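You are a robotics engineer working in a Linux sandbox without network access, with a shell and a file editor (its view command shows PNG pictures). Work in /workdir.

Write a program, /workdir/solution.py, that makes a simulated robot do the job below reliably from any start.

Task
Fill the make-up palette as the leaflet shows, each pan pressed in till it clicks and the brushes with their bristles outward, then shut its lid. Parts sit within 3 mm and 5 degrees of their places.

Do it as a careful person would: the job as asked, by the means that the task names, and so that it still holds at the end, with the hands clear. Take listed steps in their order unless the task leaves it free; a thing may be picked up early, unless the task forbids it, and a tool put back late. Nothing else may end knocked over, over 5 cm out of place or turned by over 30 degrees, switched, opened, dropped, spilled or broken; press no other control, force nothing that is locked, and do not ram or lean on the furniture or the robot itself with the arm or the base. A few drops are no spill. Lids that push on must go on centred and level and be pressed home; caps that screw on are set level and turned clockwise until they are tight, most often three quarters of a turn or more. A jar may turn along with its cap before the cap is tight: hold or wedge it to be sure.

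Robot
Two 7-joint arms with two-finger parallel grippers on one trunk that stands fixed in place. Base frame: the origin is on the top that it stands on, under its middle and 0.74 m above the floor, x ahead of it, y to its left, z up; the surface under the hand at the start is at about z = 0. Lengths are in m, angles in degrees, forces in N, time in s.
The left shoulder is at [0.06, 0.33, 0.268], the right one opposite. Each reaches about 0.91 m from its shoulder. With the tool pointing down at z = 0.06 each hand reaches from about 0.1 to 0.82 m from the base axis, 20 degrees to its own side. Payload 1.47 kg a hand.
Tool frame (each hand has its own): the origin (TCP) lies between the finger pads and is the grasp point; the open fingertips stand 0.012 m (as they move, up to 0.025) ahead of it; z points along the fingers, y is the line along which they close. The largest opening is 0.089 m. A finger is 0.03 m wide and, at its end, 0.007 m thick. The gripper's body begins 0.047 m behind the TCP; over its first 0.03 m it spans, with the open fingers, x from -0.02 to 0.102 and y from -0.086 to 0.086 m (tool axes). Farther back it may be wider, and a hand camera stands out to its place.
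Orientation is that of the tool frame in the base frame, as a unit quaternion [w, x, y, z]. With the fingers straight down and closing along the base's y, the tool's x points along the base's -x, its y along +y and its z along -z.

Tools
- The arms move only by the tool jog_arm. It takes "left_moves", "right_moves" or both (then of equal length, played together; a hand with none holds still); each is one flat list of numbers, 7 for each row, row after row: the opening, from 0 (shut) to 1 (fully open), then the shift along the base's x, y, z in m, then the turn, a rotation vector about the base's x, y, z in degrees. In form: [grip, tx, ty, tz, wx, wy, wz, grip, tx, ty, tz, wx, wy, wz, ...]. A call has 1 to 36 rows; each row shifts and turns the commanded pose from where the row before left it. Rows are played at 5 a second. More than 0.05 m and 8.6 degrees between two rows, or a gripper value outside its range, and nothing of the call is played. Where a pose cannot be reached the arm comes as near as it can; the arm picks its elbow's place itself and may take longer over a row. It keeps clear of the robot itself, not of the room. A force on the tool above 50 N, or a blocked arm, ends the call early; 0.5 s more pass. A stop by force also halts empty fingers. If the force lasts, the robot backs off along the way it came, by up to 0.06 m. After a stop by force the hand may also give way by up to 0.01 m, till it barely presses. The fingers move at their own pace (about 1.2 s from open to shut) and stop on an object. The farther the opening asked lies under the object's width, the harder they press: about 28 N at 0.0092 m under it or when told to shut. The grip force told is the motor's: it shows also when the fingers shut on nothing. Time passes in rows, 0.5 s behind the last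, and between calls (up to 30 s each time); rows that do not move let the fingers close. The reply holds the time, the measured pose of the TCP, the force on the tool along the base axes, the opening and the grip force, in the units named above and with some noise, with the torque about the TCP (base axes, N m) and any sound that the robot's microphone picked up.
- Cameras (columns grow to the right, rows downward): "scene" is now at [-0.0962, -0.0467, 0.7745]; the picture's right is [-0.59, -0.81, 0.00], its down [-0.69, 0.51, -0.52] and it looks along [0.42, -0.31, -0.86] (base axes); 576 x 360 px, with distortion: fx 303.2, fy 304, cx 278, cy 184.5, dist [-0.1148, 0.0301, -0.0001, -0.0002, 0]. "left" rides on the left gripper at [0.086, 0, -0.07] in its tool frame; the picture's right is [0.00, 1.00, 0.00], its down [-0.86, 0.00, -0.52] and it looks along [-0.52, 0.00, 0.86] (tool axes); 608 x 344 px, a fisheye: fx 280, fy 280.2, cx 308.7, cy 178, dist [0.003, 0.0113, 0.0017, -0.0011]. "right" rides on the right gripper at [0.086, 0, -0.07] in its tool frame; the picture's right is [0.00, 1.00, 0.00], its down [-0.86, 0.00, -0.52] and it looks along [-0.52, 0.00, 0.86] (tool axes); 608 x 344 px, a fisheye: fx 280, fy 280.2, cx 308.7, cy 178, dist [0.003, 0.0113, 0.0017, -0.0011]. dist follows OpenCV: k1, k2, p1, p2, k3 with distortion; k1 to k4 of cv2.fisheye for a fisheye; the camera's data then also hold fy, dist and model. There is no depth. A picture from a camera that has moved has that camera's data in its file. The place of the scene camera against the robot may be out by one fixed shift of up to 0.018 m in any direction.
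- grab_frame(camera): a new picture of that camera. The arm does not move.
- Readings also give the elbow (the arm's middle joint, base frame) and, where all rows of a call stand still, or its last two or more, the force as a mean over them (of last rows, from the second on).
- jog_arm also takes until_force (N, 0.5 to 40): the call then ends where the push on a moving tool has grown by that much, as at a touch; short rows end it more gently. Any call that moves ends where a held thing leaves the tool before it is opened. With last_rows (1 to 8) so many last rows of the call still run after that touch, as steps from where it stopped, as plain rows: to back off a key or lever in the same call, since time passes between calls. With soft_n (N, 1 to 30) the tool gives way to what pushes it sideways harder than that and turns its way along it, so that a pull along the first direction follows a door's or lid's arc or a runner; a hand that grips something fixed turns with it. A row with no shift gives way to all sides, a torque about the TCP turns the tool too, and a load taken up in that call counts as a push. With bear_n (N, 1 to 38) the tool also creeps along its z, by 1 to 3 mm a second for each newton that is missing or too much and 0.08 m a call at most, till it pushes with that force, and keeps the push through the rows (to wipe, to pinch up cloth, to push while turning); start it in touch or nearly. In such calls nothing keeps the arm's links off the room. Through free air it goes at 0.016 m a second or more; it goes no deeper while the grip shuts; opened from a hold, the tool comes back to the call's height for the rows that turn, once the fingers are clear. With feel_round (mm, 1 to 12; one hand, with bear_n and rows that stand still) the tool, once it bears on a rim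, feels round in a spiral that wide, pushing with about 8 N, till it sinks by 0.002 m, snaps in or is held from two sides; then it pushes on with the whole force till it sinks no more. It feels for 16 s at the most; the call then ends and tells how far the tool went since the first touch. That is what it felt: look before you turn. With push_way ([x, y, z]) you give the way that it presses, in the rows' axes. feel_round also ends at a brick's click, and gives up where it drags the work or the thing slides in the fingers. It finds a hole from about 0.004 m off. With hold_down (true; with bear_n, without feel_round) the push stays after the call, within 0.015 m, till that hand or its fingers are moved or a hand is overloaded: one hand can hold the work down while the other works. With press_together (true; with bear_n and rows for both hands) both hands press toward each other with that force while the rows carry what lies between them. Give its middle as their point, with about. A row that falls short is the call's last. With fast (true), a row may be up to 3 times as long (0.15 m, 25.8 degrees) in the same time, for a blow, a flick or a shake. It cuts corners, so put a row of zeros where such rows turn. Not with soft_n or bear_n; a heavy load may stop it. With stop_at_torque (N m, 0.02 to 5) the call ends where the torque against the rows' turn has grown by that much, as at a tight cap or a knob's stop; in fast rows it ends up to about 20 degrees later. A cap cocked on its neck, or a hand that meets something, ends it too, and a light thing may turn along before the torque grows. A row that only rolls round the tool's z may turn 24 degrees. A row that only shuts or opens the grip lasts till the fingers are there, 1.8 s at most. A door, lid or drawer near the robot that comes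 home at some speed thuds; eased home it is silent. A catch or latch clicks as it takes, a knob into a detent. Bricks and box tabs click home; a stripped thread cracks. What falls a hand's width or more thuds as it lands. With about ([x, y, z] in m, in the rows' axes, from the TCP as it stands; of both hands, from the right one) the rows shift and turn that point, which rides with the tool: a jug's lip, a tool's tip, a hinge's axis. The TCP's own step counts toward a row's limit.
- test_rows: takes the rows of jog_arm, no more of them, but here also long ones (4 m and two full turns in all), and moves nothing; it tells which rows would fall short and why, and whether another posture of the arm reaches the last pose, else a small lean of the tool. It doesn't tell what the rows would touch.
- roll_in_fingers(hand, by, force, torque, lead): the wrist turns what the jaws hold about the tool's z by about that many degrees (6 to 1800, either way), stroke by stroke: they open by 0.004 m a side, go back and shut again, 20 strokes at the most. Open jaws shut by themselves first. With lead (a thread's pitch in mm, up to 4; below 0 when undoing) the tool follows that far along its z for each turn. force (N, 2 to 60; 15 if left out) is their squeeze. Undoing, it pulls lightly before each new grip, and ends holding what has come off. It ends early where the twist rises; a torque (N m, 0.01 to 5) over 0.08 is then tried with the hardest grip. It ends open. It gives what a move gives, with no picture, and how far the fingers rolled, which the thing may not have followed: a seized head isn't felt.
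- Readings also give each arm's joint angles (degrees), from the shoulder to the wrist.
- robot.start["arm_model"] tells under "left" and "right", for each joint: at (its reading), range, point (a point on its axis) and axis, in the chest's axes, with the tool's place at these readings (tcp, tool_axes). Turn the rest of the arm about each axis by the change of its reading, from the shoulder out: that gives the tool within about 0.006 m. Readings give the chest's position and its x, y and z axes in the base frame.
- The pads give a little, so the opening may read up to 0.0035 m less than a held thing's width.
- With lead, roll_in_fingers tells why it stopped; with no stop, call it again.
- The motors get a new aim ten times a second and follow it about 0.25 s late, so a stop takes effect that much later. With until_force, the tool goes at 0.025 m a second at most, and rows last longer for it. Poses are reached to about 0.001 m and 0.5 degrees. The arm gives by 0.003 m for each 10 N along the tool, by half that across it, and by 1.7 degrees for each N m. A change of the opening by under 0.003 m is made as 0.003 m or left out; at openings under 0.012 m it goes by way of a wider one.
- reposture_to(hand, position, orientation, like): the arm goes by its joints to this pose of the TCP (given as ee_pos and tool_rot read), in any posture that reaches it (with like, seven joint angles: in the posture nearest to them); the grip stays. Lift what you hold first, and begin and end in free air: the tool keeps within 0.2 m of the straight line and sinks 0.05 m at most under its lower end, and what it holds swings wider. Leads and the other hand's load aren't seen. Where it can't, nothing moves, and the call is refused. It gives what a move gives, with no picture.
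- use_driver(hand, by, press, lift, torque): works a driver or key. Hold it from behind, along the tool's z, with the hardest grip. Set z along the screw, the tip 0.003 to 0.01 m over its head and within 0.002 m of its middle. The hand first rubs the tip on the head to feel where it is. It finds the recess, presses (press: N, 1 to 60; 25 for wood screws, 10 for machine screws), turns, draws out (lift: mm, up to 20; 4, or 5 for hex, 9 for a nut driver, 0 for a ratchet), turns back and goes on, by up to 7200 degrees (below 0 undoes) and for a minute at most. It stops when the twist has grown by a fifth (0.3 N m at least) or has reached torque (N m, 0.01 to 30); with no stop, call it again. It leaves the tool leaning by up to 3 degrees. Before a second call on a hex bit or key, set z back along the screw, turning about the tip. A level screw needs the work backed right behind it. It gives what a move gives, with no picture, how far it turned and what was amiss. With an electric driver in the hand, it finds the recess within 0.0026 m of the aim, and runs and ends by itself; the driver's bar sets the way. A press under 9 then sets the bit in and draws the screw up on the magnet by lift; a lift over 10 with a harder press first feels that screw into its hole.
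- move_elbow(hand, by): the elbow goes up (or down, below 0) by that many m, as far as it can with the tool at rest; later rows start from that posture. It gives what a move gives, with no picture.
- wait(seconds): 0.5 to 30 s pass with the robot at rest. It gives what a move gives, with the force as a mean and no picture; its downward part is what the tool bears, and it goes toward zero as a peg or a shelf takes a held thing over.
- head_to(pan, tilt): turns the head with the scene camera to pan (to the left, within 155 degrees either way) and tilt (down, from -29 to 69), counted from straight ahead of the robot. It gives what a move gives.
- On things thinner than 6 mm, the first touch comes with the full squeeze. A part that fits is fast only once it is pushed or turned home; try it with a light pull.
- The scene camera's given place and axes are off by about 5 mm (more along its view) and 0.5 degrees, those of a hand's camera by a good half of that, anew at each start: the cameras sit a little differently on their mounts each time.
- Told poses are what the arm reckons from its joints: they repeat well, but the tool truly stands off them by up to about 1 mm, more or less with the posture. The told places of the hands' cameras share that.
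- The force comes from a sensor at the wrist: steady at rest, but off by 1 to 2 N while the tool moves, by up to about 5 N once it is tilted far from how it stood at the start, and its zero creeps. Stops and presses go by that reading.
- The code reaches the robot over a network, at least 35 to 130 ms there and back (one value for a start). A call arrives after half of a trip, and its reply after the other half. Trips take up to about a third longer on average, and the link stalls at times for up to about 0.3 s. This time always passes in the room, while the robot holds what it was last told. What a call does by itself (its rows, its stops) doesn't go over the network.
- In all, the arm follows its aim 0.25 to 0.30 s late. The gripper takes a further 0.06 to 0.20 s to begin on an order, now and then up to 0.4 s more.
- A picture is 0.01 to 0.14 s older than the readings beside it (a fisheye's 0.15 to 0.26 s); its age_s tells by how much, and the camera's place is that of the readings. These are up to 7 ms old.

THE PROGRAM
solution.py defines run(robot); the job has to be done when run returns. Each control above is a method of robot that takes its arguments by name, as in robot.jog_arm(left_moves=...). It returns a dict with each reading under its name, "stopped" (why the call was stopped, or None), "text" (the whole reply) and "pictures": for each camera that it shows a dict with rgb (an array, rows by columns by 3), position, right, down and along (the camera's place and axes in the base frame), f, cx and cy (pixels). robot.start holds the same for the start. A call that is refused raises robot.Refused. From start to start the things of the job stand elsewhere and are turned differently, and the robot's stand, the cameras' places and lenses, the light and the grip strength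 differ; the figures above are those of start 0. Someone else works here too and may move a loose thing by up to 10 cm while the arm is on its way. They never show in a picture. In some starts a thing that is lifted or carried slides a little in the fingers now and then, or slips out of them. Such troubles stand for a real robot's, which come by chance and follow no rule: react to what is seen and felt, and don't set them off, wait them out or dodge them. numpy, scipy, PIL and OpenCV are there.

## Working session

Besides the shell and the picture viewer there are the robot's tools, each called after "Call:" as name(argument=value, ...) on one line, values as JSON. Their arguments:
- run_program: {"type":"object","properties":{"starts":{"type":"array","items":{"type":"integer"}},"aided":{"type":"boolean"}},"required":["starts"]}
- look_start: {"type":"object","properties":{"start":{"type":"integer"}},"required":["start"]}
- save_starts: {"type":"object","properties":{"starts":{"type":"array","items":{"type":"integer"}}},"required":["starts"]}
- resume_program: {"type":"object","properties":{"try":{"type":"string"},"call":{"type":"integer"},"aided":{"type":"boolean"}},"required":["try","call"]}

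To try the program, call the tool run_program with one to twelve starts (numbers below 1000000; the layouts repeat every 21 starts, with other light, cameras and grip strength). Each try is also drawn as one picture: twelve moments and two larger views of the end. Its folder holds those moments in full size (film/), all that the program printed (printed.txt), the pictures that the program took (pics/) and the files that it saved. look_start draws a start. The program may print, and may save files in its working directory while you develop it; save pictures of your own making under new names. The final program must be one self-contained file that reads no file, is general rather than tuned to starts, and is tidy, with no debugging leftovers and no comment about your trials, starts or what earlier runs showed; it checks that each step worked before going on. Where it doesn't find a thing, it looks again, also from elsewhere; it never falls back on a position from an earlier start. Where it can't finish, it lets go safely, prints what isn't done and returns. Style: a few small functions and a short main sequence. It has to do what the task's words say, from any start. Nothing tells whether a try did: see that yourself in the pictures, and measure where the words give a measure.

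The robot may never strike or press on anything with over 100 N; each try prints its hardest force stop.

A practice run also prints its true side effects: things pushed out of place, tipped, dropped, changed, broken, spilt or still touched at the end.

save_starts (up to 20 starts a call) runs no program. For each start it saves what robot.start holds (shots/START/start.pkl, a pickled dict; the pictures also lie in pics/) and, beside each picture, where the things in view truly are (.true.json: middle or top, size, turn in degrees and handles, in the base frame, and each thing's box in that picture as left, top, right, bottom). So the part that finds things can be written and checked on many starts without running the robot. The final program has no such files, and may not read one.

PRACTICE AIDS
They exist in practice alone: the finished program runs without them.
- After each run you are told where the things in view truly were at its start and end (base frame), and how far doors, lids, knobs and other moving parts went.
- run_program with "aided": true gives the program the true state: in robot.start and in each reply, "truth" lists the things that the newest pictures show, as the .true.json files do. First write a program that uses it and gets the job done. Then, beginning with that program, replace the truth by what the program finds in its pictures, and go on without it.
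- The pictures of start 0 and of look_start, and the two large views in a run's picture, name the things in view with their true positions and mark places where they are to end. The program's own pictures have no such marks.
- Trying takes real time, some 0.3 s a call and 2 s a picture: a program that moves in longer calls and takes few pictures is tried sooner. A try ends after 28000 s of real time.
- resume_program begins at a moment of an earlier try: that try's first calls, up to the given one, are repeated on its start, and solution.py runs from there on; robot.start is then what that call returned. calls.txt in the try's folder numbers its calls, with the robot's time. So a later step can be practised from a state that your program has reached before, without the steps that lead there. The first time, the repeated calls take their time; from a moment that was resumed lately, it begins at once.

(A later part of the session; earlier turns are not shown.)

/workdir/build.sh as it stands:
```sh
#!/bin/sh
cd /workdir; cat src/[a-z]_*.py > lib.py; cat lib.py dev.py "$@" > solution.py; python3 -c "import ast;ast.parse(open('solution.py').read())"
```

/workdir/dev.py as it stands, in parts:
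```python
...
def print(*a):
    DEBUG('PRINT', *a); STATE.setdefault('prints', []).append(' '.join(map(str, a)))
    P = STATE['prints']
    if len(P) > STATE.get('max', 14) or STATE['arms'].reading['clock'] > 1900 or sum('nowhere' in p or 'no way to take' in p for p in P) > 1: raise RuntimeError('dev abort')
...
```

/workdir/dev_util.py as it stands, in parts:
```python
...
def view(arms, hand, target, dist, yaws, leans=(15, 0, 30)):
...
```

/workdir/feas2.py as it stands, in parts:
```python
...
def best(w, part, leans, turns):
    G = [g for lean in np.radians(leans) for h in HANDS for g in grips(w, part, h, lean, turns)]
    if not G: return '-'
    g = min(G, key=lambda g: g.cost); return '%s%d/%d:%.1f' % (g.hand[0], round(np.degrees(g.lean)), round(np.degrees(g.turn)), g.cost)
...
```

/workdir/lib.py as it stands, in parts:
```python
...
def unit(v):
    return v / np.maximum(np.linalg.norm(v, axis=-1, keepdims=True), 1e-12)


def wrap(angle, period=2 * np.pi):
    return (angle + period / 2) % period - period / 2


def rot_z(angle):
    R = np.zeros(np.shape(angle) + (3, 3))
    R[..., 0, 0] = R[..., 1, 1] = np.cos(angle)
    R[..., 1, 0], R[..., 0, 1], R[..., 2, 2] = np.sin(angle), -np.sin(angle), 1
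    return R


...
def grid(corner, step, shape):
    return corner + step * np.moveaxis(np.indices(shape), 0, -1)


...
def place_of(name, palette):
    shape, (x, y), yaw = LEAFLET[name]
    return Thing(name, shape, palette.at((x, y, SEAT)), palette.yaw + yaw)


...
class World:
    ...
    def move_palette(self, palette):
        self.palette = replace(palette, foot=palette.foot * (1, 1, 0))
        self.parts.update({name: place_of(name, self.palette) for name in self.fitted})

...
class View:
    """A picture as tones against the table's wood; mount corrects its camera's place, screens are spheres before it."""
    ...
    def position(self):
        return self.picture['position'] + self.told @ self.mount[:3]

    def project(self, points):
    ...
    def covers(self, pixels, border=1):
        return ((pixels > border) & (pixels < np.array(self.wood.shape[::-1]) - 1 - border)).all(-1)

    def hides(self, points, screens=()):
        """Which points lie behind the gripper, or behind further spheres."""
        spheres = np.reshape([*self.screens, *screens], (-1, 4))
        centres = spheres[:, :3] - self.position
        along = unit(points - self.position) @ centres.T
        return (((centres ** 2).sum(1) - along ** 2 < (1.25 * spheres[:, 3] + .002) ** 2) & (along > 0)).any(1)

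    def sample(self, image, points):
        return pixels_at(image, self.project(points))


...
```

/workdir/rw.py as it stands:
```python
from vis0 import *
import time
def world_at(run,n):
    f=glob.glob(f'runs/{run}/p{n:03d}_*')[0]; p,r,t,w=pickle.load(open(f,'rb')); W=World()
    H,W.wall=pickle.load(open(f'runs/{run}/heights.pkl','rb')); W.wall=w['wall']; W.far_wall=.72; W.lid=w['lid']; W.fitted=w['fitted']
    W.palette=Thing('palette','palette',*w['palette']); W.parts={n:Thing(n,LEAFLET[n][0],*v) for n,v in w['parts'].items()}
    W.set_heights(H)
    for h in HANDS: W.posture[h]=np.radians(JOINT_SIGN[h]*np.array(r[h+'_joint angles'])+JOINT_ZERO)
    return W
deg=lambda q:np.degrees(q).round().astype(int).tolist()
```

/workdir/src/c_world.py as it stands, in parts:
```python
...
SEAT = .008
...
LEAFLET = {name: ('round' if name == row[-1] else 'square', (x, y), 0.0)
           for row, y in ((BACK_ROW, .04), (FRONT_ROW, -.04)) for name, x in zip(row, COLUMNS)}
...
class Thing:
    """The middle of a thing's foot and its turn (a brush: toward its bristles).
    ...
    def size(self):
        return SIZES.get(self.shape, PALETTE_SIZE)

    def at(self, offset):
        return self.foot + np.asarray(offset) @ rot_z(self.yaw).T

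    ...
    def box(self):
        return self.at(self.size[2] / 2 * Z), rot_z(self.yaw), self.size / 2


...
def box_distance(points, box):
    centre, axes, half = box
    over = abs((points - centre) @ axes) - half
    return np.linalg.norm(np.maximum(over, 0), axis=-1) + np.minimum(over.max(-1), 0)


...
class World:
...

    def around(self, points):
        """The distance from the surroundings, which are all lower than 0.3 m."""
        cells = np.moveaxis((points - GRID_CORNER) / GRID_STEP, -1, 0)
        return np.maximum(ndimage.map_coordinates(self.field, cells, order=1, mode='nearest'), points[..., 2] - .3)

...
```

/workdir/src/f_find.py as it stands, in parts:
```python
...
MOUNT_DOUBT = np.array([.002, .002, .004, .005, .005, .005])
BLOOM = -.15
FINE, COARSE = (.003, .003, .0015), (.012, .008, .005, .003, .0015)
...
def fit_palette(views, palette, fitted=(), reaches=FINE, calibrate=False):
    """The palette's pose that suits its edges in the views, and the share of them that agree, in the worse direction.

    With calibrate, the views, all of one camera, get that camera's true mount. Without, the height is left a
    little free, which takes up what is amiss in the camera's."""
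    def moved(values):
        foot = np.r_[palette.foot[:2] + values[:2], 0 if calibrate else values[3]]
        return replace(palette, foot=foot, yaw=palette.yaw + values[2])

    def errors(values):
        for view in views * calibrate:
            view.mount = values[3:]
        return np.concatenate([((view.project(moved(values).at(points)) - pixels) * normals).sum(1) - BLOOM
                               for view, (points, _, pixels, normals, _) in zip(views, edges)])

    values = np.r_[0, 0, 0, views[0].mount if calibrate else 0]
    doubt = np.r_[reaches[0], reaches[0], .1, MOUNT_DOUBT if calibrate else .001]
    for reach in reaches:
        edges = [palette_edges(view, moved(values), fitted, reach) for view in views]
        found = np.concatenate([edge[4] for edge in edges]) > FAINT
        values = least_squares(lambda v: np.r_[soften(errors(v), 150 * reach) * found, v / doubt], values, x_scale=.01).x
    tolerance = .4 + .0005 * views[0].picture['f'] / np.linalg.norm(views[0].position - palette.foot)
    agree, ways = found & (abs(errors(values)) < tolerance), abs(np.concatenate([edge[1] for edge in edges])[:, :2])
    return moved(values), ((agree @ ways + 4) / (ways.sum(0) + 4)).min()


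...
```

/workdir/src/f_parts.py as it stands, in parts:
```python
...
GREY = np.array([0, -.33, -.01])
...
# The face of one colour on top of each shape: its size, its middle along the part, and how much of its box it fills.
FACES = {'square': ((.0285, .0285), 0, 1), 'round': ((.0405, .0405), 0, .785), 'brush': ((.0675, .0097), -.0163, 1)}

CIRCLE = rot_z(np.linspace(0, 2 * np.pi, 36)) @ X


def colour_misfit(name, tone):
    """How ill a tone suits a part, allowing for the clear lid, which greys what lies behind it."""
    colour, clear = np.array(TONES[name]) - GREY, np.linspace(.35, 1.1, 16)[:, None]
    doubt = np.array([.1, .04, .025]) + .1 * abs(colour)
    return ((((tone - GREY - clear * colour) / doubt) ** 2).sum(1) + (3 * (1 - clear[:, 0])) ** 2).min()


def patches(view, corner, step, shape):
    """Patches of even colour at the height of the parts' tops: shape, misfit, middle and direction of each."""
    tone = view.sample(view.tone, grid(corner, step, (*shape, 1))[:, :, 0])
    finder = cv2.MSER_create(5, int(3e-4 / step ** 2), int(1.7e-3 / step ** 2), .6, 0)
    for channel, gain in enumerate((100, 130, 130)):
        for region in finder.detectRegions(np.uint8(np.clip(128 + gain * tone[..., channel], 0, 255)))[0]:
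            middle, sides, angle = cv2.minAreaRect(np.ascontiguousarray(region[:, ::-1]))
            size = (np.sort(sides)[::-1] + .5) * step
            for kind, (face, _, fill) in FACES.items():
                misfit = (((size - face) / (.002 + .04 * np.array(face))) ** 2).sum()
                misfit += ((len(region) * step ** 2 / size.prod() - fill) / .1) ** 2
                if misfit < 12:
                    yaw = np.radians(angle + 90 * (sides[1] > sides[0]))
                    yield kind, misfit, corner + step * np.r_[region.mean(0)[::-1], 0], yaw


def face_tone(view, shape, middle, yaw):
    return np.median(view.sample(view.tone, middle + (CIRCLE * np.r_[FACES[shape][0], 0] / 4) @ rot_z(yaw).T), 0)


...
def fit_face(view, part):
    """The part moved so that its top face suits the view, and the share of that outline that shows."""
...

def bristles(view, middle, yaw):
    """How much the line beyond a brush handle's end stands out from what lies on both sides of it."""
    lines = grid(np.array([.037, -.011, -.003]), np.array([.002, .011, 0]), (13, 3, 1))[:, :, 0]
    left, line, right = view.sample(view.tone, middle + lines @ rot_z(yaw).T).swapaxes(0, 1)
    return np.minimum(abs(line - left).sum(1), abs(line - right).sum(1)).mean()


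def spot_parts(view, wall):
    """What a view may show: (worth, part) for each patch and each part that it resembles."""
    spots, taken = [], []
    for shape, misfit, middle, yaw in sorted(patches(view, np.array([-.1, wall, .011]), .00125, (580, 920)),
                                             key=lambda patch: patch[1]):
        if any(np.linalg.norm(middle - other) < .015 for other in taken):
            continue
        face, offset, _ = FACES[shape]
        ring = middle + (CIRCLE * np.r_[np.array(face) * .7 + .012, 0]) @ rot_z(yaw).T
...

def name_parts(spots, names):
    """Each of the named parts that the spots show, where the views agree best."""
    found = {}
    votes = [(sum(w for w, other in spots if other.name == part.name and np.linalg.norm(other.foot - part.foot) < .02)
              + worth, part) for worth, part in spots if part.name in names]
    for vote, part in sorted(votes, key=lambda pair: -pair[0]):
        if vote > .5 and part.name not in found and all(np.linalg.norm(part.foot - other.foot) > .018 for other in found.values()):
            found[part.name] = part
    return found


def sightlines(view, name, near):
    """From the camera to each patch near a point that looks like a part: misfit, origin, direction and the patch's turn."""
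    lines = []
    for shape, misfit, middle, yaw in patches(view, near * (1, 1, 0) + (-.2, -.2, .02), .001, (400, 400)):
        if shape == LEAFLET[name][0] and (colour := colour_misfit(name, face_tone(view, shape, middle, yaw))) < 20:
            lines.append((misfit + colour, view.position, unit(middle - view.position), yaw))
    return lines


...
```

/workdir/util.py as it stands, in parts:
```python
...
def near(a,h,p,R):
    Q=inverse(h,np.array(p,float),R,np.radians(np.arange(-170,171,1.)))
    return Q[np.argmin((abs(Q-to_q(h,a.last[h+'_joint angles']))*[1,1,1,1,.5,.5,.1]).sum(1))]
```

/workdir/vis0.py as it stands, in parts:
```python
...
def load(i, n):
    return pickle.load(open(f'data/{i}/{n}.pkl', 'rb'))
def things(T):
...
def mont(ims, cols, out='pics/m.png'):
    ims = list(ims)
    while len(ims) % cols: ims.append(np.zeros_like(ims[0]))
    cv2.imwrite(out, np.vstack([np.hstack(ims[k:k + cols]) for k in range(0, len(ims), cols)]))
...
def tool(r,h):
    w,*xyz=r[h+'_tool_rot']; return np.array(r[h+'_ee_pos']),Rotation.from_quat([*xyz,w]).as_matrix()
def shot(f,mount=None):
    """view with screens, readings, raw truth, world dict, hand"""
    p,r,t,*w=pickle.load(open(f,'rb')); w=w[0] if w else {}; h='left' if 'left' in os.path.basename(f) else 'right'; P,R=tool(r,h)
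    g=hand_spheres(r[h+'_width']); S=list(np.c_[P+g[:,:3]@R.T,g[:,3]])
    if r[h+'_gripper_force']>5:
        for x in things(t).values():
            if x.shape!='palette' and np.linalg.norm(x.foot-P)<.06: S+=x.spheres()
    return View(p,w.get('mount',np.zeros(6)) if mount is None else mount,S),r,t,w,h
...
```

```bash
cd /workdir && python3 - <<'E'
s=open('src/f_parts.py').read()
def sub(a,b):
    global s
    assert s.count(a)==1,a; s=s.replace(a,b)
sub("""FACES = {'square': ((.0285, .0285), 0, 1), 'round': ((.0405, .0405), 0, .785), 'brush': ((.0675, .0097), -.0163, 1)}

""","""FACES = {'square': ((.0285, .0285), 0, 1), 'round': ((.0405, .0405), 0, .785),
         'brush': ((.0675, .0097), -.0163, 1), 'upended': ((.03, .0115), 0, 1)}
SYMMETRY = {'square': np.pi / 2, 'round': 1e-9, 'brush': 2 * np.pi, 'upended': np.pi}
UNLIKE = 20
""")
sub('''def patches(view, corner, step, shape):
    """Patches of even colour at the height of the parts' tops: shape, misfit, middle and direction of each."""
    tone = view.sample(view.tone, grid(corner, step, (*shape, 1))[:, :, 0])
    finder = cv2.MSER_create(5, int(3e-4 / step ** 2), int(1.7e-3 / step ** 2), .6, 0)
''','''def tin_misfit(tone):
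    """How ill a tone suits bare tin, which is grey and as light as what it mirrors."""
    return 2.2 + (min(tone[0] + .25, 0) / .1) ** 2 + (((tone - GREY)[1:] / (.07, .045)) ** 2).sum()


def patches(view, corner, step, size, shapes):
    """Patches of even colour, at the corner's height, like a face of these shapes: shape, misfit, middle and turn."""
    tone, found = view.sample(view.tone, grid(corner, step, (*size, 1))[:, :, 0]), []
    finder = cv2.MSER_create(5, int(2.5e-4 / step ** 2), int(1.7e-3 / step ** 2), .6, 0)
''')
sub('''            size = (np.sort(sides)[::-1] + .5) * step
            for kind, (face, _, fill) in FACES.items():
                misfit = (((size - face) / (.002 + .04 * np.array(face))) ** 2).sum()
                misfit += ((len(region) * step ** 2 / size.prod() - fill) / .1) ** 2
                if misfit < 12:
                    yaw = np.radians(angle + 90 * (sides[1] > sides[0]))
                    yield kind, misfit, corner + step * np.r_[region.mean(0)[::-1], 0], yaw


def face_tone(view, shape, middle, yaw):
    return np.median(view.sample(view.tone, middle + (CIRCLE * np.r_[FACES[shape][0], 0] / 4) @ rot_z(yaw).T), 0)
''','''            extent = (np.sort(sides)[::-1] + .5) * step
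            for shape in shapes:
                face, _, fill = FACES[shape]
                misfit = (((extent - face) / (.002 + .04 * np.array(face))) ** 2).sum()
                misfit += ((len(region) * step ** 2 / extent.prod() - fill) / .1) ** 2
                if misfit < 12:
                    yaw = np.radians(angle + 90 * (sides[1] > sides[0]))
                    found.append((shape, misfit, corner + step * np.r_[region.mean(0)[::-1], 0], yaw))
    return sorted(found, key=lambda patch: patch[1])


def face_tone(view, shape, middle, yaw):
    """A face's tone, its lightness taken against the wood round it, and the share of wood there."""
    face = np.r_[FACES[shape][0], 0]
    inside, ring = (middle + (CIRCLE * size) @ rot_z(yaw).T for size in (face / 4, face * .7 + (.012, .012, 0)))
    wood = view.sample(view.wood, ring) > 0
    shade = np.median(view.sample(view.tone, ring)[wood, 0]) if wood.mean() > .2 else 0
    return np.median(view.sample(view.tone, inside), 0) - shade * X, wood.mean()
''')
sub("middle, sides, angle = cv2","_, sides, angle = cv2")
i=s.index('def bristles'); j=s.index('def name_parts'); k=s.index('def sightlines')
s=s[:i]+'''def facing(view, shape, middle, yaw):
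    """A face's turn: for a brush, to the end beyond which a line stands out from both its sides."""
    def bristles(way):
        lines = grid(np.array([.037, -.011, -.003]), np.array([.002, .011, 0]), (13, 3, 1))[:, :, 0]
        left, line, right = view.sample(view.tone, middle + lines @ rot_z(way).T).swapaxes(0, 1)
        return np.minimum(abs(line - left).sum(1), abs(line - right).sum(1)).mean()

    return max(yaw, yaw + np.pi, key=bristles) if shape == 'brush' else yaw


def part_under(name, shape, middle, yaw):
    """The part on the table whose face has that middle."""
    return Thing(name, shape, middle * (1, 1, 0) - FACES[shape][1] * rot_z(yaw) @ X, yaw)


def spot_parts(view, world):
    """What a view may show on the bare table: (worth, part) for each patch and each part that it resembles."""
    spots, taken = [], []
    for shape, _, middle, yaw in patches(view, np.array([-.1, world.wall, .011]), .00125, (580, 920), list(FACES)[:3]):
        if any(np.linalg.norm(middle - other) < .015 for other in taken):
            continue
        tone, wood = face_tone(view, shape, middle, yaw)
        misfits = {name: colour_misfit(name, tone) for name in LEAFLET if LEAFLET[name][0] == shape}
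        if wood < .45 or min(misfits.values()) > UNLIKE or not view.covers(view.project(middle), 20):
            continue
        part, share = fit_face(view, part_under('', shape, middle, facing(view, shape, middle, yaw)))
        if share > .55 and box_distance(part.foot, world.palette.box()) > 0:
            taken.append(middle)
            nearness = min(view.position[2] / np.linalg.norm(view.position - part.foot) ** 2, 4)
            spots += [(nearness * share ** 2 * np.exp(-misfit / 6), replace(part, name=name))
                      for name, misfit in misfits.items() if misfit < UNLIKE]
    return spots


def name_parts(spots):
    """Each part that the spots show, where the views agree best."""
    found = {}
    votes = [(sum(w for w, other in spots if other.name == part.name and np.linalg.norm(other.foot - part.foot) < .02)
              + worth, part) for worth, part in spots]
    for vote, part in sorted(votes, key=lambda pair: -pair[0]):
        free = all(np.linalg.norm(part.foot - other.foot) > .018 for other in found.values())
        if vote > .5 and part.name not in found and free:
            found[part.name] = part
    return found


def spot_near(view, expected):
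    """A part as a close view shows it about where it is expected, or None."""
    name, shape, top = expected.name, expected.shape, face_middle(expected)
    guesses = [(middle, yaw) for _, _, middle, yaw in patches(view, top - (.08, .08, 0), .001, (160, 160), [shape])
               if np.linalg.norm(middle - top) < .025][:3]
    fits = [fit_face(view, part_under(name, shape, middle, facing(view, shape, middle, yaw)))
            for middle, yaw in (*guesses, (top, expected.yaw))]
    part, share = max(fits, key=lambda fit: fit[1])
    if share < .55 or colour_misfit(name, face_tone(view, shape, face_middle(part), part.yaw)[0]) > UNLIKE:
        return None
    return replace(part, yaw=expected.yaw + wrap(part.yaw - expected.yaw, SYMMETRY[shape]))


def face_middle(part):
    return part.at((FACES[part.shape][1], 0, part.size[2]))


@dataclass
class Sightline:
    """From a camera to a patch: its shape and turn, and how ill it suits a part's face and its bare tin."""
    origin: np.ndarray
    way: np.ndarray
    shape: str
    yaw: float
    misfits: np.ndarray

    def off(self, point):
        return np.cross(self.way, point - self.origin)


def sightlines(view, name, near):
    """The lines to the patches near a point that look like a part, whichever side of it is up."""
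    own, lines = LEAFLET[name][0], []
    for shape, misfit, middle, yaw in patches(view, np.r_[near[:2] - .2, .02], .001, (400, 400),
                                              [own, 'upended'][:1 + (own == 'square')]):
        tone = face_tone(view, shape, middle, yaw)[0]
        colour = colour_misfit(name, tone) if shape == own else np.inf, np.inf if own == 'brush' else tin_misfit(tone)
        if min(colour) < UNLIKE and all(np.linalg.norm(line.off(middle)) > .005 for line in lines if line.shape == shape):
            lines.append(Sightline(view.position, unit(middle - view.position), shape, facing(view, shape, middle, yaw),
                                   misfit + np.minimum(colour, 2 * UNLIKE)))
    return lines


def meeting(lines):
    """The point nearest to some sightlines."""
    across = [np.eye(3) - np.outer(line.way, line.way) for line in lines]
    return np.linalg.solve(sum(across), sum(plane @ line.origin for plane, line in zip(across, lines)))


def locate(world, name, lines):
    """The part where the best sightlines meet, at whatever height and with whichever side up; or None."""
    found, known = [], [face_middle(part) for part in world.parts.values()]
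    for a, b in itertools.combinations(lines, 2):
        if a.shape != b.shape or np.linalg.norm(np.cross(a.way, b.way)) < .25:
            continue
        top, period = meeting([a, b]), SYMMETRY[a.shape]
        if max(np.linalg.norm(line.off(top)) for line in (a, b)) > .002 or abs(wrap(b.yaw - a.yaw, period)) > .3:
            continue
        agreeing = [line for line in lines if line.shape == a.shape and np.linalg.norm(line.off(top)) < .003]
        top, misfits = meeting(agreeing), sum(line.misfits for line in agreeing)
        part = part_under(name, a.shape, top, a.yaw + wrap(b.yaw - a.yaw, period) / 2)
        height, on_palette = top[2] - part.size[2], box_distance(part.foot, world.palette.box()) < 0
        if (SEAT * on_palette - .004 < height < .035 and world.around(top[None] + .05 * Z)[0] > 0
                and all(np.linalg.norm(top - other) > .008 for other in known)):
            stray = on_palette or height > .004 or box_distance(part.foot, world.under_lid()) < 0
            part = replace(part, foot=part.foot + max(height, 0) * stray * Z, stray=stray, flipped=misfits.argmin() == 1)
            found.append((misfits.min() - UNLIKE * len(agreeing), part))
    cost, part = min(found, key=lambda pair: pair[0], default=(0, None))
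    return part if cost < -UNLIKE else None
'''
open('src/f_parts.py','w').write(s)
s=open('src/c_world.py').read()
sub('''    def around(self, points):''','''    def under_lid(self):
        return self.palette.at((0, .13, 0)), rot_z(self.palette.yaw), np.array([.13, .07, .1])

    def around(self, points):''')
open('src/c_world.py','w').write(s)
E
./build.sh; cat > t52.py <<'E'
# spot_near on all saved sight pictures; locate on groups of aim pictures
from rw import *
import sys
E=[];bad=[]
for f in sorted(glob.glob('runs/030*/p*_sight_*')+glob.glob('runs/027*/p*_sight_*')):
    p,r,t,*w=pickle.load(open(f,'rb'))
    if not w or 'parts' not in w[0]: continue
    v,r,t,w,h=shot(f); T=things(t); P,R=tool(r,h); aimp=P+.085*R[:,2]; tilt={x['name'].split()[0]:x.get('tilt',0) for x in t}
    c=[(np.linalg.norm((x[0]-aimp)[:2]),n) for n,x in w['parts'].items() if n not in w['fitted']]
    d,n=min(c)
    if d>.04 or n not in T: continue
    exp=Thing(n,LEAFLET[n][0],*w['parts'][n]); got=spot_near(v,exp); moved=np.linalg.norm(exp.foot-T[n].foot)
    if got is None: bad.append((f[5:-4],n,round(moved*1e3),tilt[n.split()[0]]))
    else:
        e=(got.foot-T[n].foot)[:2]*1e3; a=np.degrees(wrap(got.yaw-T[n].yaw,SYMMETRY[got.shape])); E.append((*e,a))
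        if abs(e).max()>2.5 or abs(a)>3 or tilt[n.split()[0]]>3: print(f[5:-4],n,e.round(1),round(a,1),tilt[n.split()[0]])
E=np.array(E); print(len(E),np.sqrt((E**2).mean(0)).round(2)); print(*bad,sep='\n')
E
time python3 t52.py
```

```text
027_start3/p149_sight_right slate [2.6 1.3] 1.5 0
027_start3/p157_sight_left petal [0.2 3.1] 0.0 0
027_start3/p158_sight_left petal [3.3 3.2] 0.0 0
027_start3/p187_sight_right moss [3.2 2.7] -2.3 0
027_start3/p188_sight_right moss [3.2 0.2] -0.4 0
030_start0/p064_sight_right white brush [-27.5  18.1] 179.5 0
030_start0/p066_sight_right white brush [-27.5  17.8] 179.5 0
030_start0/p068_sight_right white brush [-27.3  18.1] 179.5 0
030_start0/p070_sight_right white brush [-27.3  18. ] 179.6 0
030_start0/p072_sight_right white brush [-27.2  17.9] 179.4 0
030_start2/p023_sight_right champagne [ 1.5 -1.5] 0.5 180
030_start2/p029_sight_left copper [2.6 1.1] 0.2 0
030_start2/p033_sight_left cocoa [ 3.  -1.6] -0.3 0
030_start3/p038_sight_left petal [0.1 2.6] -0.0 0
030_start3/p039_sight_left petal [3.6 0.3] 0.0 0
030_start3/p054_sight_right moss [ 3.1 -0.6] 0.7 0
030_start3/p069_sight_right poppy [3.1 1.2] 0.0 0
030_start3/p077_sight_left white brush [1.3 2.6] -0.6 0
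244 [ 4.09  2.74 25.7 ]
('027_start3/p166_sight_left', 'slate', 260, 0)
('030_start1/p041_sight_right', 'gilt', 0, 180)
real	0m15.480s
user	0m15.283s
sys	0m0.312s
```

```bash
cd /workdir && cat > t53.py <<'E'
from rw import *
D=[];ims=[]
fs=sorted(glob.glob('runs/030*/p*_[as]*_[lr]*.pkl'))+sorted(glob.glob('data/*/part*brush*.pkl'))+sorted(glob.glob('data/*/[lr]*[0-2].pkl'))
for f in fs:
    try: v,r,t,w,h=shot(f)
    except Exception: continue
    T=things(t)
    for n in('pink brush','white brush'):
        if n not in T or T[n].foot[2]>.015: continue
        b=T[n]; m=face_middle(b)
        if not v.covers(v.project(b.at(np.array([[-.06,0,0],[.06,0,0]]))),8).all() or v.hides(m[None])[0] or unit(v.position-m)[2]<.6: continue
        if fit_face(v,b)[1]<.55: continue
        S=[]
        for way in(b.yaw,b.yaw+np.pi):
            L=m+grid(np.array([.035,-.011,-.003]),np.array([.002,.011,0]),(15,3,1))[:,:,0]@rot_z(way).T
            S.append((v.sample(v.tone,L),v.hides(L.reshape(-1,3)).reshape(15,3)))
        D.append((f,n,b.foot[2],S))
        g=m+grid(np.array([-.08,-.02,0]),.0006,(266,66,1))[:,:,0]@rot_z(b.yaw).T; ims.append(np.uint8(v.sample(np.float32(v.picture['rgb']),g))[...,::-1].transpose(1,0,2).copy())
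pickle.dump((D,ims),open('brush.pkl','wb')); print(len(D))
A=np.array([d[3][0][0][:,1] for d in D if d[2]<.004]); print(np.percentile(A,[10,50,90],axis=0).transpose(1,2,0).round(2).reshape(15,-1))
idx=np.random.default_rng(0).permutation(len(ims))[:40]; mont([ims[i] for i in idx],5)
E
python3 t53.py
```

```text
305
[[-0.4  -0.01  0.28 -0.24 -0.09  0.21 -0.08 -0.01  0.24]
 [-0.48 -0.09  0.25 -0.17  0.03  0.27 -0.12 -0.03  0.19]
 [-0.49 -0.19  0.26 -0.11  0.11  0.3  -0.14 -0.06  0.1 ]
 [-0.54 -0.23  0.28 -0.04  0.19  0.33 -0.15 -0.08  0.02]
 [-0.54 -0.25  0.3  -0.02  0.21  0.33 -0.15 -0.09 -0.  ]
 [-0.54 -0.25  0.3  -0.01  0.2   0.33 -0.14 -0.08 -0.  ]
 [-0.62 -0.28  0.21 -0.03  0.19  0.32 -0.13 -0.06  0.01]
 [-0.88 -0.32  0.09 -0.07  0.17  0.27 -0.1  -0.03  0.05]
 [-0.95 -0.36  0.01 -0.12  0.14  0.23 -0.07  0.01  0.08]
 [-0.99 -0.41 -0.11 -0.16  0.1   0.19 -0.03  0.04  0.09]
 [-0.99 -0.44 -0.14 -0.17  0.07  0.18  0.    0.06  0.09]
 [-1.04 -0.45 -0.15 -0.18  0.03  0.18  0.01  0.07  0.1 ]
 [-1.02 -0.45 -0.14 -0.19  0.    0.18  0.02  0.06  0.09]
 [-1.   -0.44 -0.14 -0.19  0.    0.17  0.01  0.06  0.09]
 [-0.99 -0.41 -0.09 -0.17  0.    0.17  0.01  0.05  0.09]]
```

View /workdir/pics/m.png

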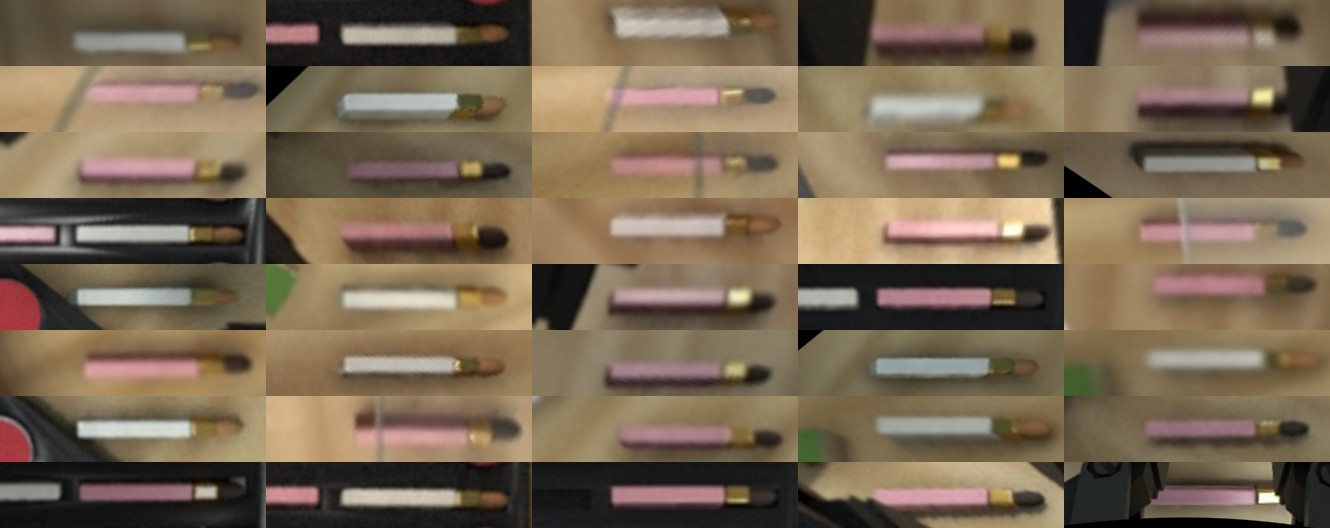

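```bash
cd /workdir && cat > t54.py <<'E'
from rw import *
D,ims=pickle.load(open('brush.pkl','rb'))
def old(T,H): l,c,r=T[1:14].swapaxes(0,1); return np.minimum(abs(c-l).sum(1),abs(c-r).sum(1)).mean()
def ridge(T,H,a=1,b=14):
    l,c,r=T[a:b].swapaxes(0,1); return abs(c-np.median([l,c,r],0)).sum(1).mean()
def gold(T,H): l,c,r=T[1:7].swapaxes(0,1); return (c[:,1]-c[:,2]).mean()
def goldr(T,H): l,c,r=T[1:7].swapaxes(0,1); g=lambda x:x[:,1]-x[:,2]; return (g(c)-np.maximum(g(l),g(r))).mean()
F={'old':old,'ridge':ridge,'gold':gold,'goldr':goldr,'ridge+gold':lambda T,H:ridge(T,H)+gold(T,H),'ridge+2gold':lambda T,H:ridge(T,H)+2*gold(T,H),'ridge+.5gold':lambda T,H:ridge(T,H)+.5*gold(T,H),'old+gold':lambda T,H:old(T,H)+gold(T,H),
 'rs+gold':lambda T,H:ridge(T,H,1,11)+gold(T,H)}
for k,f in F.items():
    m=np.array([f(*d[3][0])-f(*d[3][1]) for d in D]); tab=np.array([d[2]<.004 for d in D])
    print(k,'table',(m[tab]<0).sum(),tab.sum(),np.sort(m[tab])[:6].round(2),np.median(m[tab]).round(2),'slot',(m[~tab]<0).sum(),(~tab).sum(),np.sort(m[~tab])[:3].round(2))
E
python3 t54.py
```

```text
old table 13 270 [-0.17 -0.16 -0.13 -0.12 -0.12 -0.07] 0.35 slot 2 35 [-0.18 -0.02  0.04]
ridge table 15 270 [-0.09 -0.08 -0.06 -0.05 -0.05 -0.04] 0.33 slot 2 35 [-0.18 -0.02  0.02]
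gold table 28 270 [-0.31 -0.28 -0.27 -0.27 -0.24 -0.23] 0.25 slot 1 35 [-0.02  0.01  0.02]
goldr table 43 270 [-0.35 -0.35 -0.33 -0.3  -0.29 -0.22] 0.23 slot 5 35 [-0.1  -0.06 -0.03]
ridge+gold table 10 270 [-0.32 -0.29 -0.24 -0.23 -0.18 -0.12] 0.58 slot 2 35 [-0.09 -0.    0.14]
ridge+2gold table 15 270 [-0.63 -0.56 -0.52 -0.42 -0.42 -0.25] 0.81 slot 1 35 [-0.01  0.01  0.13]
ridge+.5gold table 7 270 [-0.16 -0.16 -0.13 -0.1  -0.06 -0.05] 0.45 slot 2 35 [-0.14 -0.01  0.15]
old+gold table 6 270 [-0.32 -0.28 -0.18 -0.15 -0.11 -0.01] 0.58 slot 2 35 [-0.09 -0.    0.13]
rs+gold table 12 270 [-0.32 -0.31 -0.25 -0.19 -0.13 -0.11] 0.56 slot 0 35 [0.15 0.3  0.31]
```

```bash
cd /workdir && cat >> t54.py <<'E'
bad=[i for i,d in enumerate(D) if min(F[k](*d[3][0])-F[k](*d[3][1]) for k in('old','old+gold'))<.02]
out=[]
for i in bad:
    im=ims[i].copy(); d=D[i]; cv2.putText(im,'%s %.2f %.2f h%d/%d'%(d[0][-19:-4],*[F[k](*d[3][0])-F[k](*d[3][1]) for k in('old','old+gold')],d[3][0][1].sum(),d[3][1][1].sum()),(2,10),0,.36,(0,255,255),1); out.append(im)
mont(out,5)
E
python3 t54.py >/dev/null
```

```text
(no output)
```

View /workdir/pics/m.png

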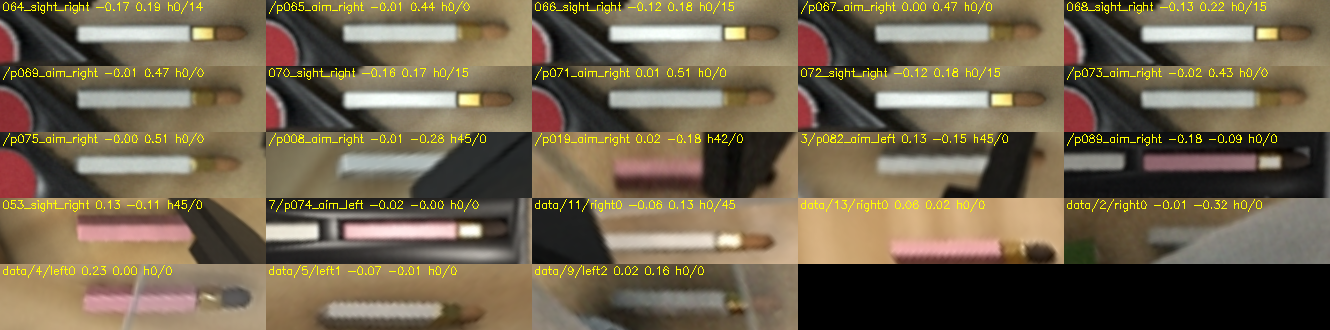

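```bash
cd /workdir && python3 - <<'E'
s=open('src/f_parts.py').read()
def sub(a,b):
    global s
    assert s.count(a)==1,a; s=s.replace(a,b)
i=s.index('def facing'); j=s.index('def part_under')
s=s[:i]+'''def bristles(view, middle, yaw):
    """How golden the line beyond a brush handle's end is, and how much it stands out from both its sides."""
    lines = middle + grid(np.array([.037, -.011, -.003]), np.array([.002, .011, 0]), (13, 3, 1))[:, :, 0] @ rot_z(yaw).T
    left, line, right = view.sample(view.tone, lines).swapaxes(0, 1)
    signs = np.minimum(abs(line - left).sum(1), abs(line - right).sum(1))
    signs[:6] += 2 * (line[:6, 1] - line[:6, 2])
    return (signs * ~view.hides(lines[:, 1])).mean()


def facing(view, shape, middle, yaw, trust=0):
    """A face's turn; a brush's is reversed where its other end looks more like the bristles."""
    return yaw + np.pi * (shape == 'brush' and bristles(view, middle, yaw + np.pi) > bristles(view, middle, yaw) + trust)


'''+s[j:]
sub('''    guesses = [(middle, yaw) for _, _, middle, yaw in patches(view, top - (.08, .08, 0), .001, (160, 160), [shape])
               if np.linalg.norm(middle - top) < .025][:3]
    fits = [fit_face(view, part_under(name, shape, middle, facing(view, shape, middle, yaw)))
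''','''    guesses = [(middle, expected.yaw + wrap(yaw - expected.yaw, min(SYMMETRY[shape], np.pi)))
               for _, _, middle, yaw in patches(view, top - (.08, .08, 0), .001, (160, 160), [shape])
               if np.linalg.norm(middle - top) < .025][:3]
    fits = [fit_face(view, part_under(name, shape, middle, facing(view, shape, middle, yaw, .15)))
''')
sub('''        agreeing = [line for line in lines if line.shape == a.shape and np.linalg.norm(line.off(top)) < .003]
''','''        agreeing = [line for line in lines if line.shape == a.shape and np.linalg.norm(line.off(top)) < .003
                    and abs(wrap(line.yaw - a.yaw, period)) < .3]
''')
sub('''        if max(np.linalg.norm(line.off(top)) for line in (a, b)) > .002 or abs(wrap(b.yaw - a.yaw, period)) > .3:
''','''        if np.linalg.norm(a.off(top)) > .002 or abs(wrap(b.yaw - a.yaw, period)) >= .3:
''')
open('src/f_parts.py','w').write(s)
E
./build.sh; python3 t52.py | grep -v 'sight_[a-z]* [a-z]* \[ *[-0-9.]* *[-0-9.]*\] [-0-9.]* 0$'
cat > t55.py <<'E'
# locate on groups of consecutive aim pictures; and on the calibration views of the dataset
from rw import *
import sys,lib
def show(tag,W,name,V,near,tt,raw):
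    t=time.time(); L=[l for v in V for l in sightlines(v,name,near)]; p=locate(W,name,L)
    x=next((x for x in raw if x['name'].startswith(name.split()[0]+' ') and 'lipstick' not in x['name'] and 'bar' not in x['name']),None)
    e=None if p is None or tt is None else ((p.foot-tt.foot)*1e3).round(1)
    return p,e,'%s %s views %d lines %d %s err %s %s stray %s flip %s | true tilt %s z %s %.1fs'%(tag,name,len(V),len(L),p and p.shape,e,p and tt and round(np.degrees(wrap(p.yaw-tt.yaw,SYMMETRY[p.shape]))),p and p.stray,p and p.flipped,x and x['tilt'],x and x['foot_top_z'][0],time.time()-t)
if __name__=='__main__':
  for run,name,ns in (('030_start1','gilt',(25,26,27,28)),('030_start1','gilt',(29,30,31)),('030_start1','gilt',(33,34,35,36)),('030_start1','gilt',(42,43,44,45)),('030_start0','white brush',(63,65,75)),('030_start17','slate',(65,66,67,68))):
    S=[shot(glob.glob(f'runs/{run}/p{n:03d}_*')[0]) for n in ns]; W=world_at(run,ns[0]); W.parts.pop(name,None); T={}; raw=[]
    for s in S: s[0].screens=list(s[3]['screens']); T.update(things(s[2])); raw+=s[2]
    if 'palette' in T: W.move_palette(T['palette'])
    tt=T.get(name,Thing(name,'square',np.array([.395,-.36,0]),0)); print(show(run,W,name,[s[0] for s in S],tt.foot+(.03,.03,0),tt,raw)[2])
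E
python3 t55.py
```

```text
030_start2/p023_sight_right champagne [ 1.5 -1.5] 0.5 180
030_start3/p077_sight_left white brush [1.3 2.6] -0.6 0
244 [1.2  0.95 0.51]
('027_start3/p166_sight_left', 'slate', 260, 0)
('030_start1/p041_sight_right', 'gilt', 0, 180)
030_start1 gilt views 4 lines 32 square err [-1.2  0.2 -1. ] 1 stray True flip True | true tilt 180 z 0.013 0.2s
030_start1 gilt views 3 lines 13 square err [-1.5 -0.2 -0.5] 0 stray True flip True | true tilt 180 z 0.013 0.1s
030_start1 gilt views 4 lines 9 square err [ 4.1 -3.   0. ] 37 stray False flip True | true tilt None z None 0.2s
030_start1 gilt views 4 lines 10 square err [-1.3  0.2  0. ] 0 stray False flip True | true tilt 180 z 0.0 0.2s
030_start0 white brush views 3 lines 5 brush err [ 0.8 -1.2  0. ] 0 stray False flip False | true tilt 0 z 0.0 0.1s
030_start17 slate views 4 lines 12 square err [-1.1  1.4 -2.2] 1 stray True flip False | true tilt 0 z 0.009 0.3s
```

```bash
cd /workdir && cat > t56.py <<'E'
from t55 import *
import collections
C=collections.Counter()
for run in sorted(glob.glob('runs/030*')+glob.glob('runs/029*')+glob.glob('runs/028*')):
    fs=sorted(glob.glob(run+'/p*')); fs=[f for f in fs if f.endswith('pkl')]
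    first=next((i for i,f in enumerate(fs) if '_sight_' in f),len(fs)); cal=fs[first-4:first]
    if first==len(fs) or any('aim' not in f for f in cal): continue
    W=world_at(run[5:],int(fs[first].split('/')[-1][1:4])); later=[pickle.load(open(f,'rb'))[3] for f in fs[first:]]
    mounts={('left' if 'left' in os.path.basename(f) else 'right'):w['mount'] for f,w in zip(fs[first:],later) if 'scene' not in os.path.basename(f)}
    h='left' if 'left' in os.path.basename(cal[0]) else 'right'
    if h not in mounts: continue
    S=[shot(f,mounts[h]) for f in cal]; T={}; raw=[]
    for s in S: T.update(things(s[2])); raw+=s[2]
    for name in LEAFLET:
        keep=W.parts.pop(name,None); d=abs(keep.foot-W.palette.foot).max() if keep else 9
        p,e,txt=show(run[5:],W,name,[s[0] for s in S],W.palette.foot,keep,raw)
        k=('in' if d<.18 else 'edge' if d<.22 else 'out','none' if p is None else 'wrong' if abs(e).max()>5 or abs(wrap(p.yaw-keep.yaw,SYMMETRY[p.shape]))>.2 else 'flip' if p.flipped else 'ok'); C[k]+=1
        if k[1] in('wrong','flip') or k==('in','none'): print(round(d,2),txt)
        if keep: W.parts[name]=keep
print(C)
E
python3 t56.py
```

```text
0.18 030_start17 cocoa views 4 lines 17 None err None None stray None flip None | true tilt 0 z 0.0 0.2s
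0.15 030_start2 frost views 4 lines 16 None err None None stray None flip None | true tilt 0 z 0.0 0.2s
0.2 030_start7 slate views 4 lines 26 square err [-1.4 -5.7  0. ] -1 stray False flip False | true tilt 0 z 0.0 0.2s
Counter({('out', 'none'): 49, ('in', 'ok'): 18, ('edge', 'none'): 7, ('edge', 'ok'): 7, ('in', 'none'): 2, ('edge', 'wrong'): 1})
```

```bash
cd /workdir && sed -i 's/doubt = np.r_\[reaches\[0\], reaches\[0\], .1, MOUNT_DOUBT if calibrate else .001\]/doubt = np.r_[reaches[0] * PRIOR * np.array([1, 1, 12]), MOUNT_DOUBT if calibrate else .001]/; s/^BLOOM = -.15/BLOOM = -.15\nPRIOR = 1/' src/f_find.py && ./build.sh && cat > t57.py <<'E'
from vis0 import *
import sys,lib
if not os.path.exists('trk.pkl'):
    D=[]
    for f in sorted(glob.glob('runs/030*/p*check_palette*')):
        v,r,t,w,h=shot(f); v.screens=list(w['screens']); T=things(t)
        if 'palette' in T: D.append((f,v,w['fitted'],T['palette'],tool(r,h)))
    pickle.dump([(f,v.picture,v.mount,v.screens,*x) for f,v,*x in D],open('trk.pkl','wb'))
D=[(f,View(p,m,s),*x) for f,p,m,s,*x in pickle.load(open('trk.pkl','rb'))]
for sd,prior,reaches in eval(sys.argv[1]):
    lib.PRIOR=prior; rng=np.random.default_rng(0); E=[]
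    for f,v,fitted,tp,(P,R) in D:
        p0=replace(tp,foot=tp.foot+np.r_[rng.normal(0,sd*1e-3,2),0],yaw=tp.yaw+rng.normal(0,sd*.006)); name=[n for n in LEAFLET if n not in fitted][0]
        e=lambda p:((place_of(name,p).foot-place_of(name,tp).foot)@rot_z(tp.yaw))[:2]*1e3
        p,share=fit_palette([v],p0,fitted,reaches); E.append((*e(p),share,P[2]<.075,*e(p0)))
    E=np.array(E); m=abs(E[:,:2]).max(1); lo=E[:,3]>0
    print(sd,prior,reaches,'rms hi',np.sqrt((E[~lo,:2]**2).mean(0)).round(2),'lo',np.sqrt((E[lo,:2]**2).mean(0)).round(2),'>3:',(m>3).sum(),'>4.5',(m>4.5).sum(),'share<.33',(E[:,2]<.33).sum(),'<.45',(E[:,2]<.45).sum(),'shares of bad',np.sort(E[m>4,2])[::-1][:7].round(2),flush=True)
E
time python3 t57.py '[(1,1,FINE),(1,.33,FINE),(1,.15,FINE),(1,.5,(.002,.0015)),(1,.25,(.002,.0015)),(3,1,FINE),(3,.5,(.005,.003,.0015)),(3,.5,COARSE[1:])]'
```

```text
1 1 (0.003, 0.003, 0.0015) rms hi [1.02 1.23] lo [1.04 1.44] >3: 4 >4.5 1 share<.33 1 <.45 6 shares of bad [0.24]
1 0.33 (0.003, 0.003, 0.0015) rms hi [0.93 1.21] lo [0.97 1.39] >3: 3 >4.5 1 share<.33 2 <.45 9 shares of bad [0.19]
1 0.15 (0.003, 0.003, 0.0015) rms hi [0.79 1.14] lo [0.77 1.04] >3: 2 >4.5 0 share<.33 8 <.45 17 shares of bad []
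1 0.5 (0.002, 0.0015) rms hi [0.9  1.28] lo [0.85 1.18] >3: 3 >4.5 1 share<.33 7 <.45 12 shares of bad [0.24]
1 0.25 (0.002, 0.0015) rms hi [0.9  1.24] lo [0.76 1.01] >3: 3 >4.5 0 share<.33 17 <.45 21 shares of bad []
3 1 (0.003, 0.003, 0.0015) rms hi [2.94 2.84] lo [2.84 2.8 ] >3: 55 >4.5 38 share<.33 22 <.45 44 shares of bad [1.   0.97 0.66 0.66 0.62 0.58 0.54]
3 0.5 (0.005, 0.003, 0.0015) rms hi [1.96 2.28] lo [2.56 2.99] >3: 35 >4.5 20 share<.33 8 <.45 22 shares of bad [1.   0.97 0.69 0.63 0.62 0.56 0.54]
3 0.5 (0.008, 0.005, 0.003, 0.0015) rms hi [2.08 1.92] lo [1.57 1.9 ] >3: 20 >4.5 10 share<.33 5 <.45 8 shares of bad [1.   0.97 0.62 0.61 0.6  0.57 0.54]
real	0m55.475s
user	0m52.692s
sys	0m1.722s
```

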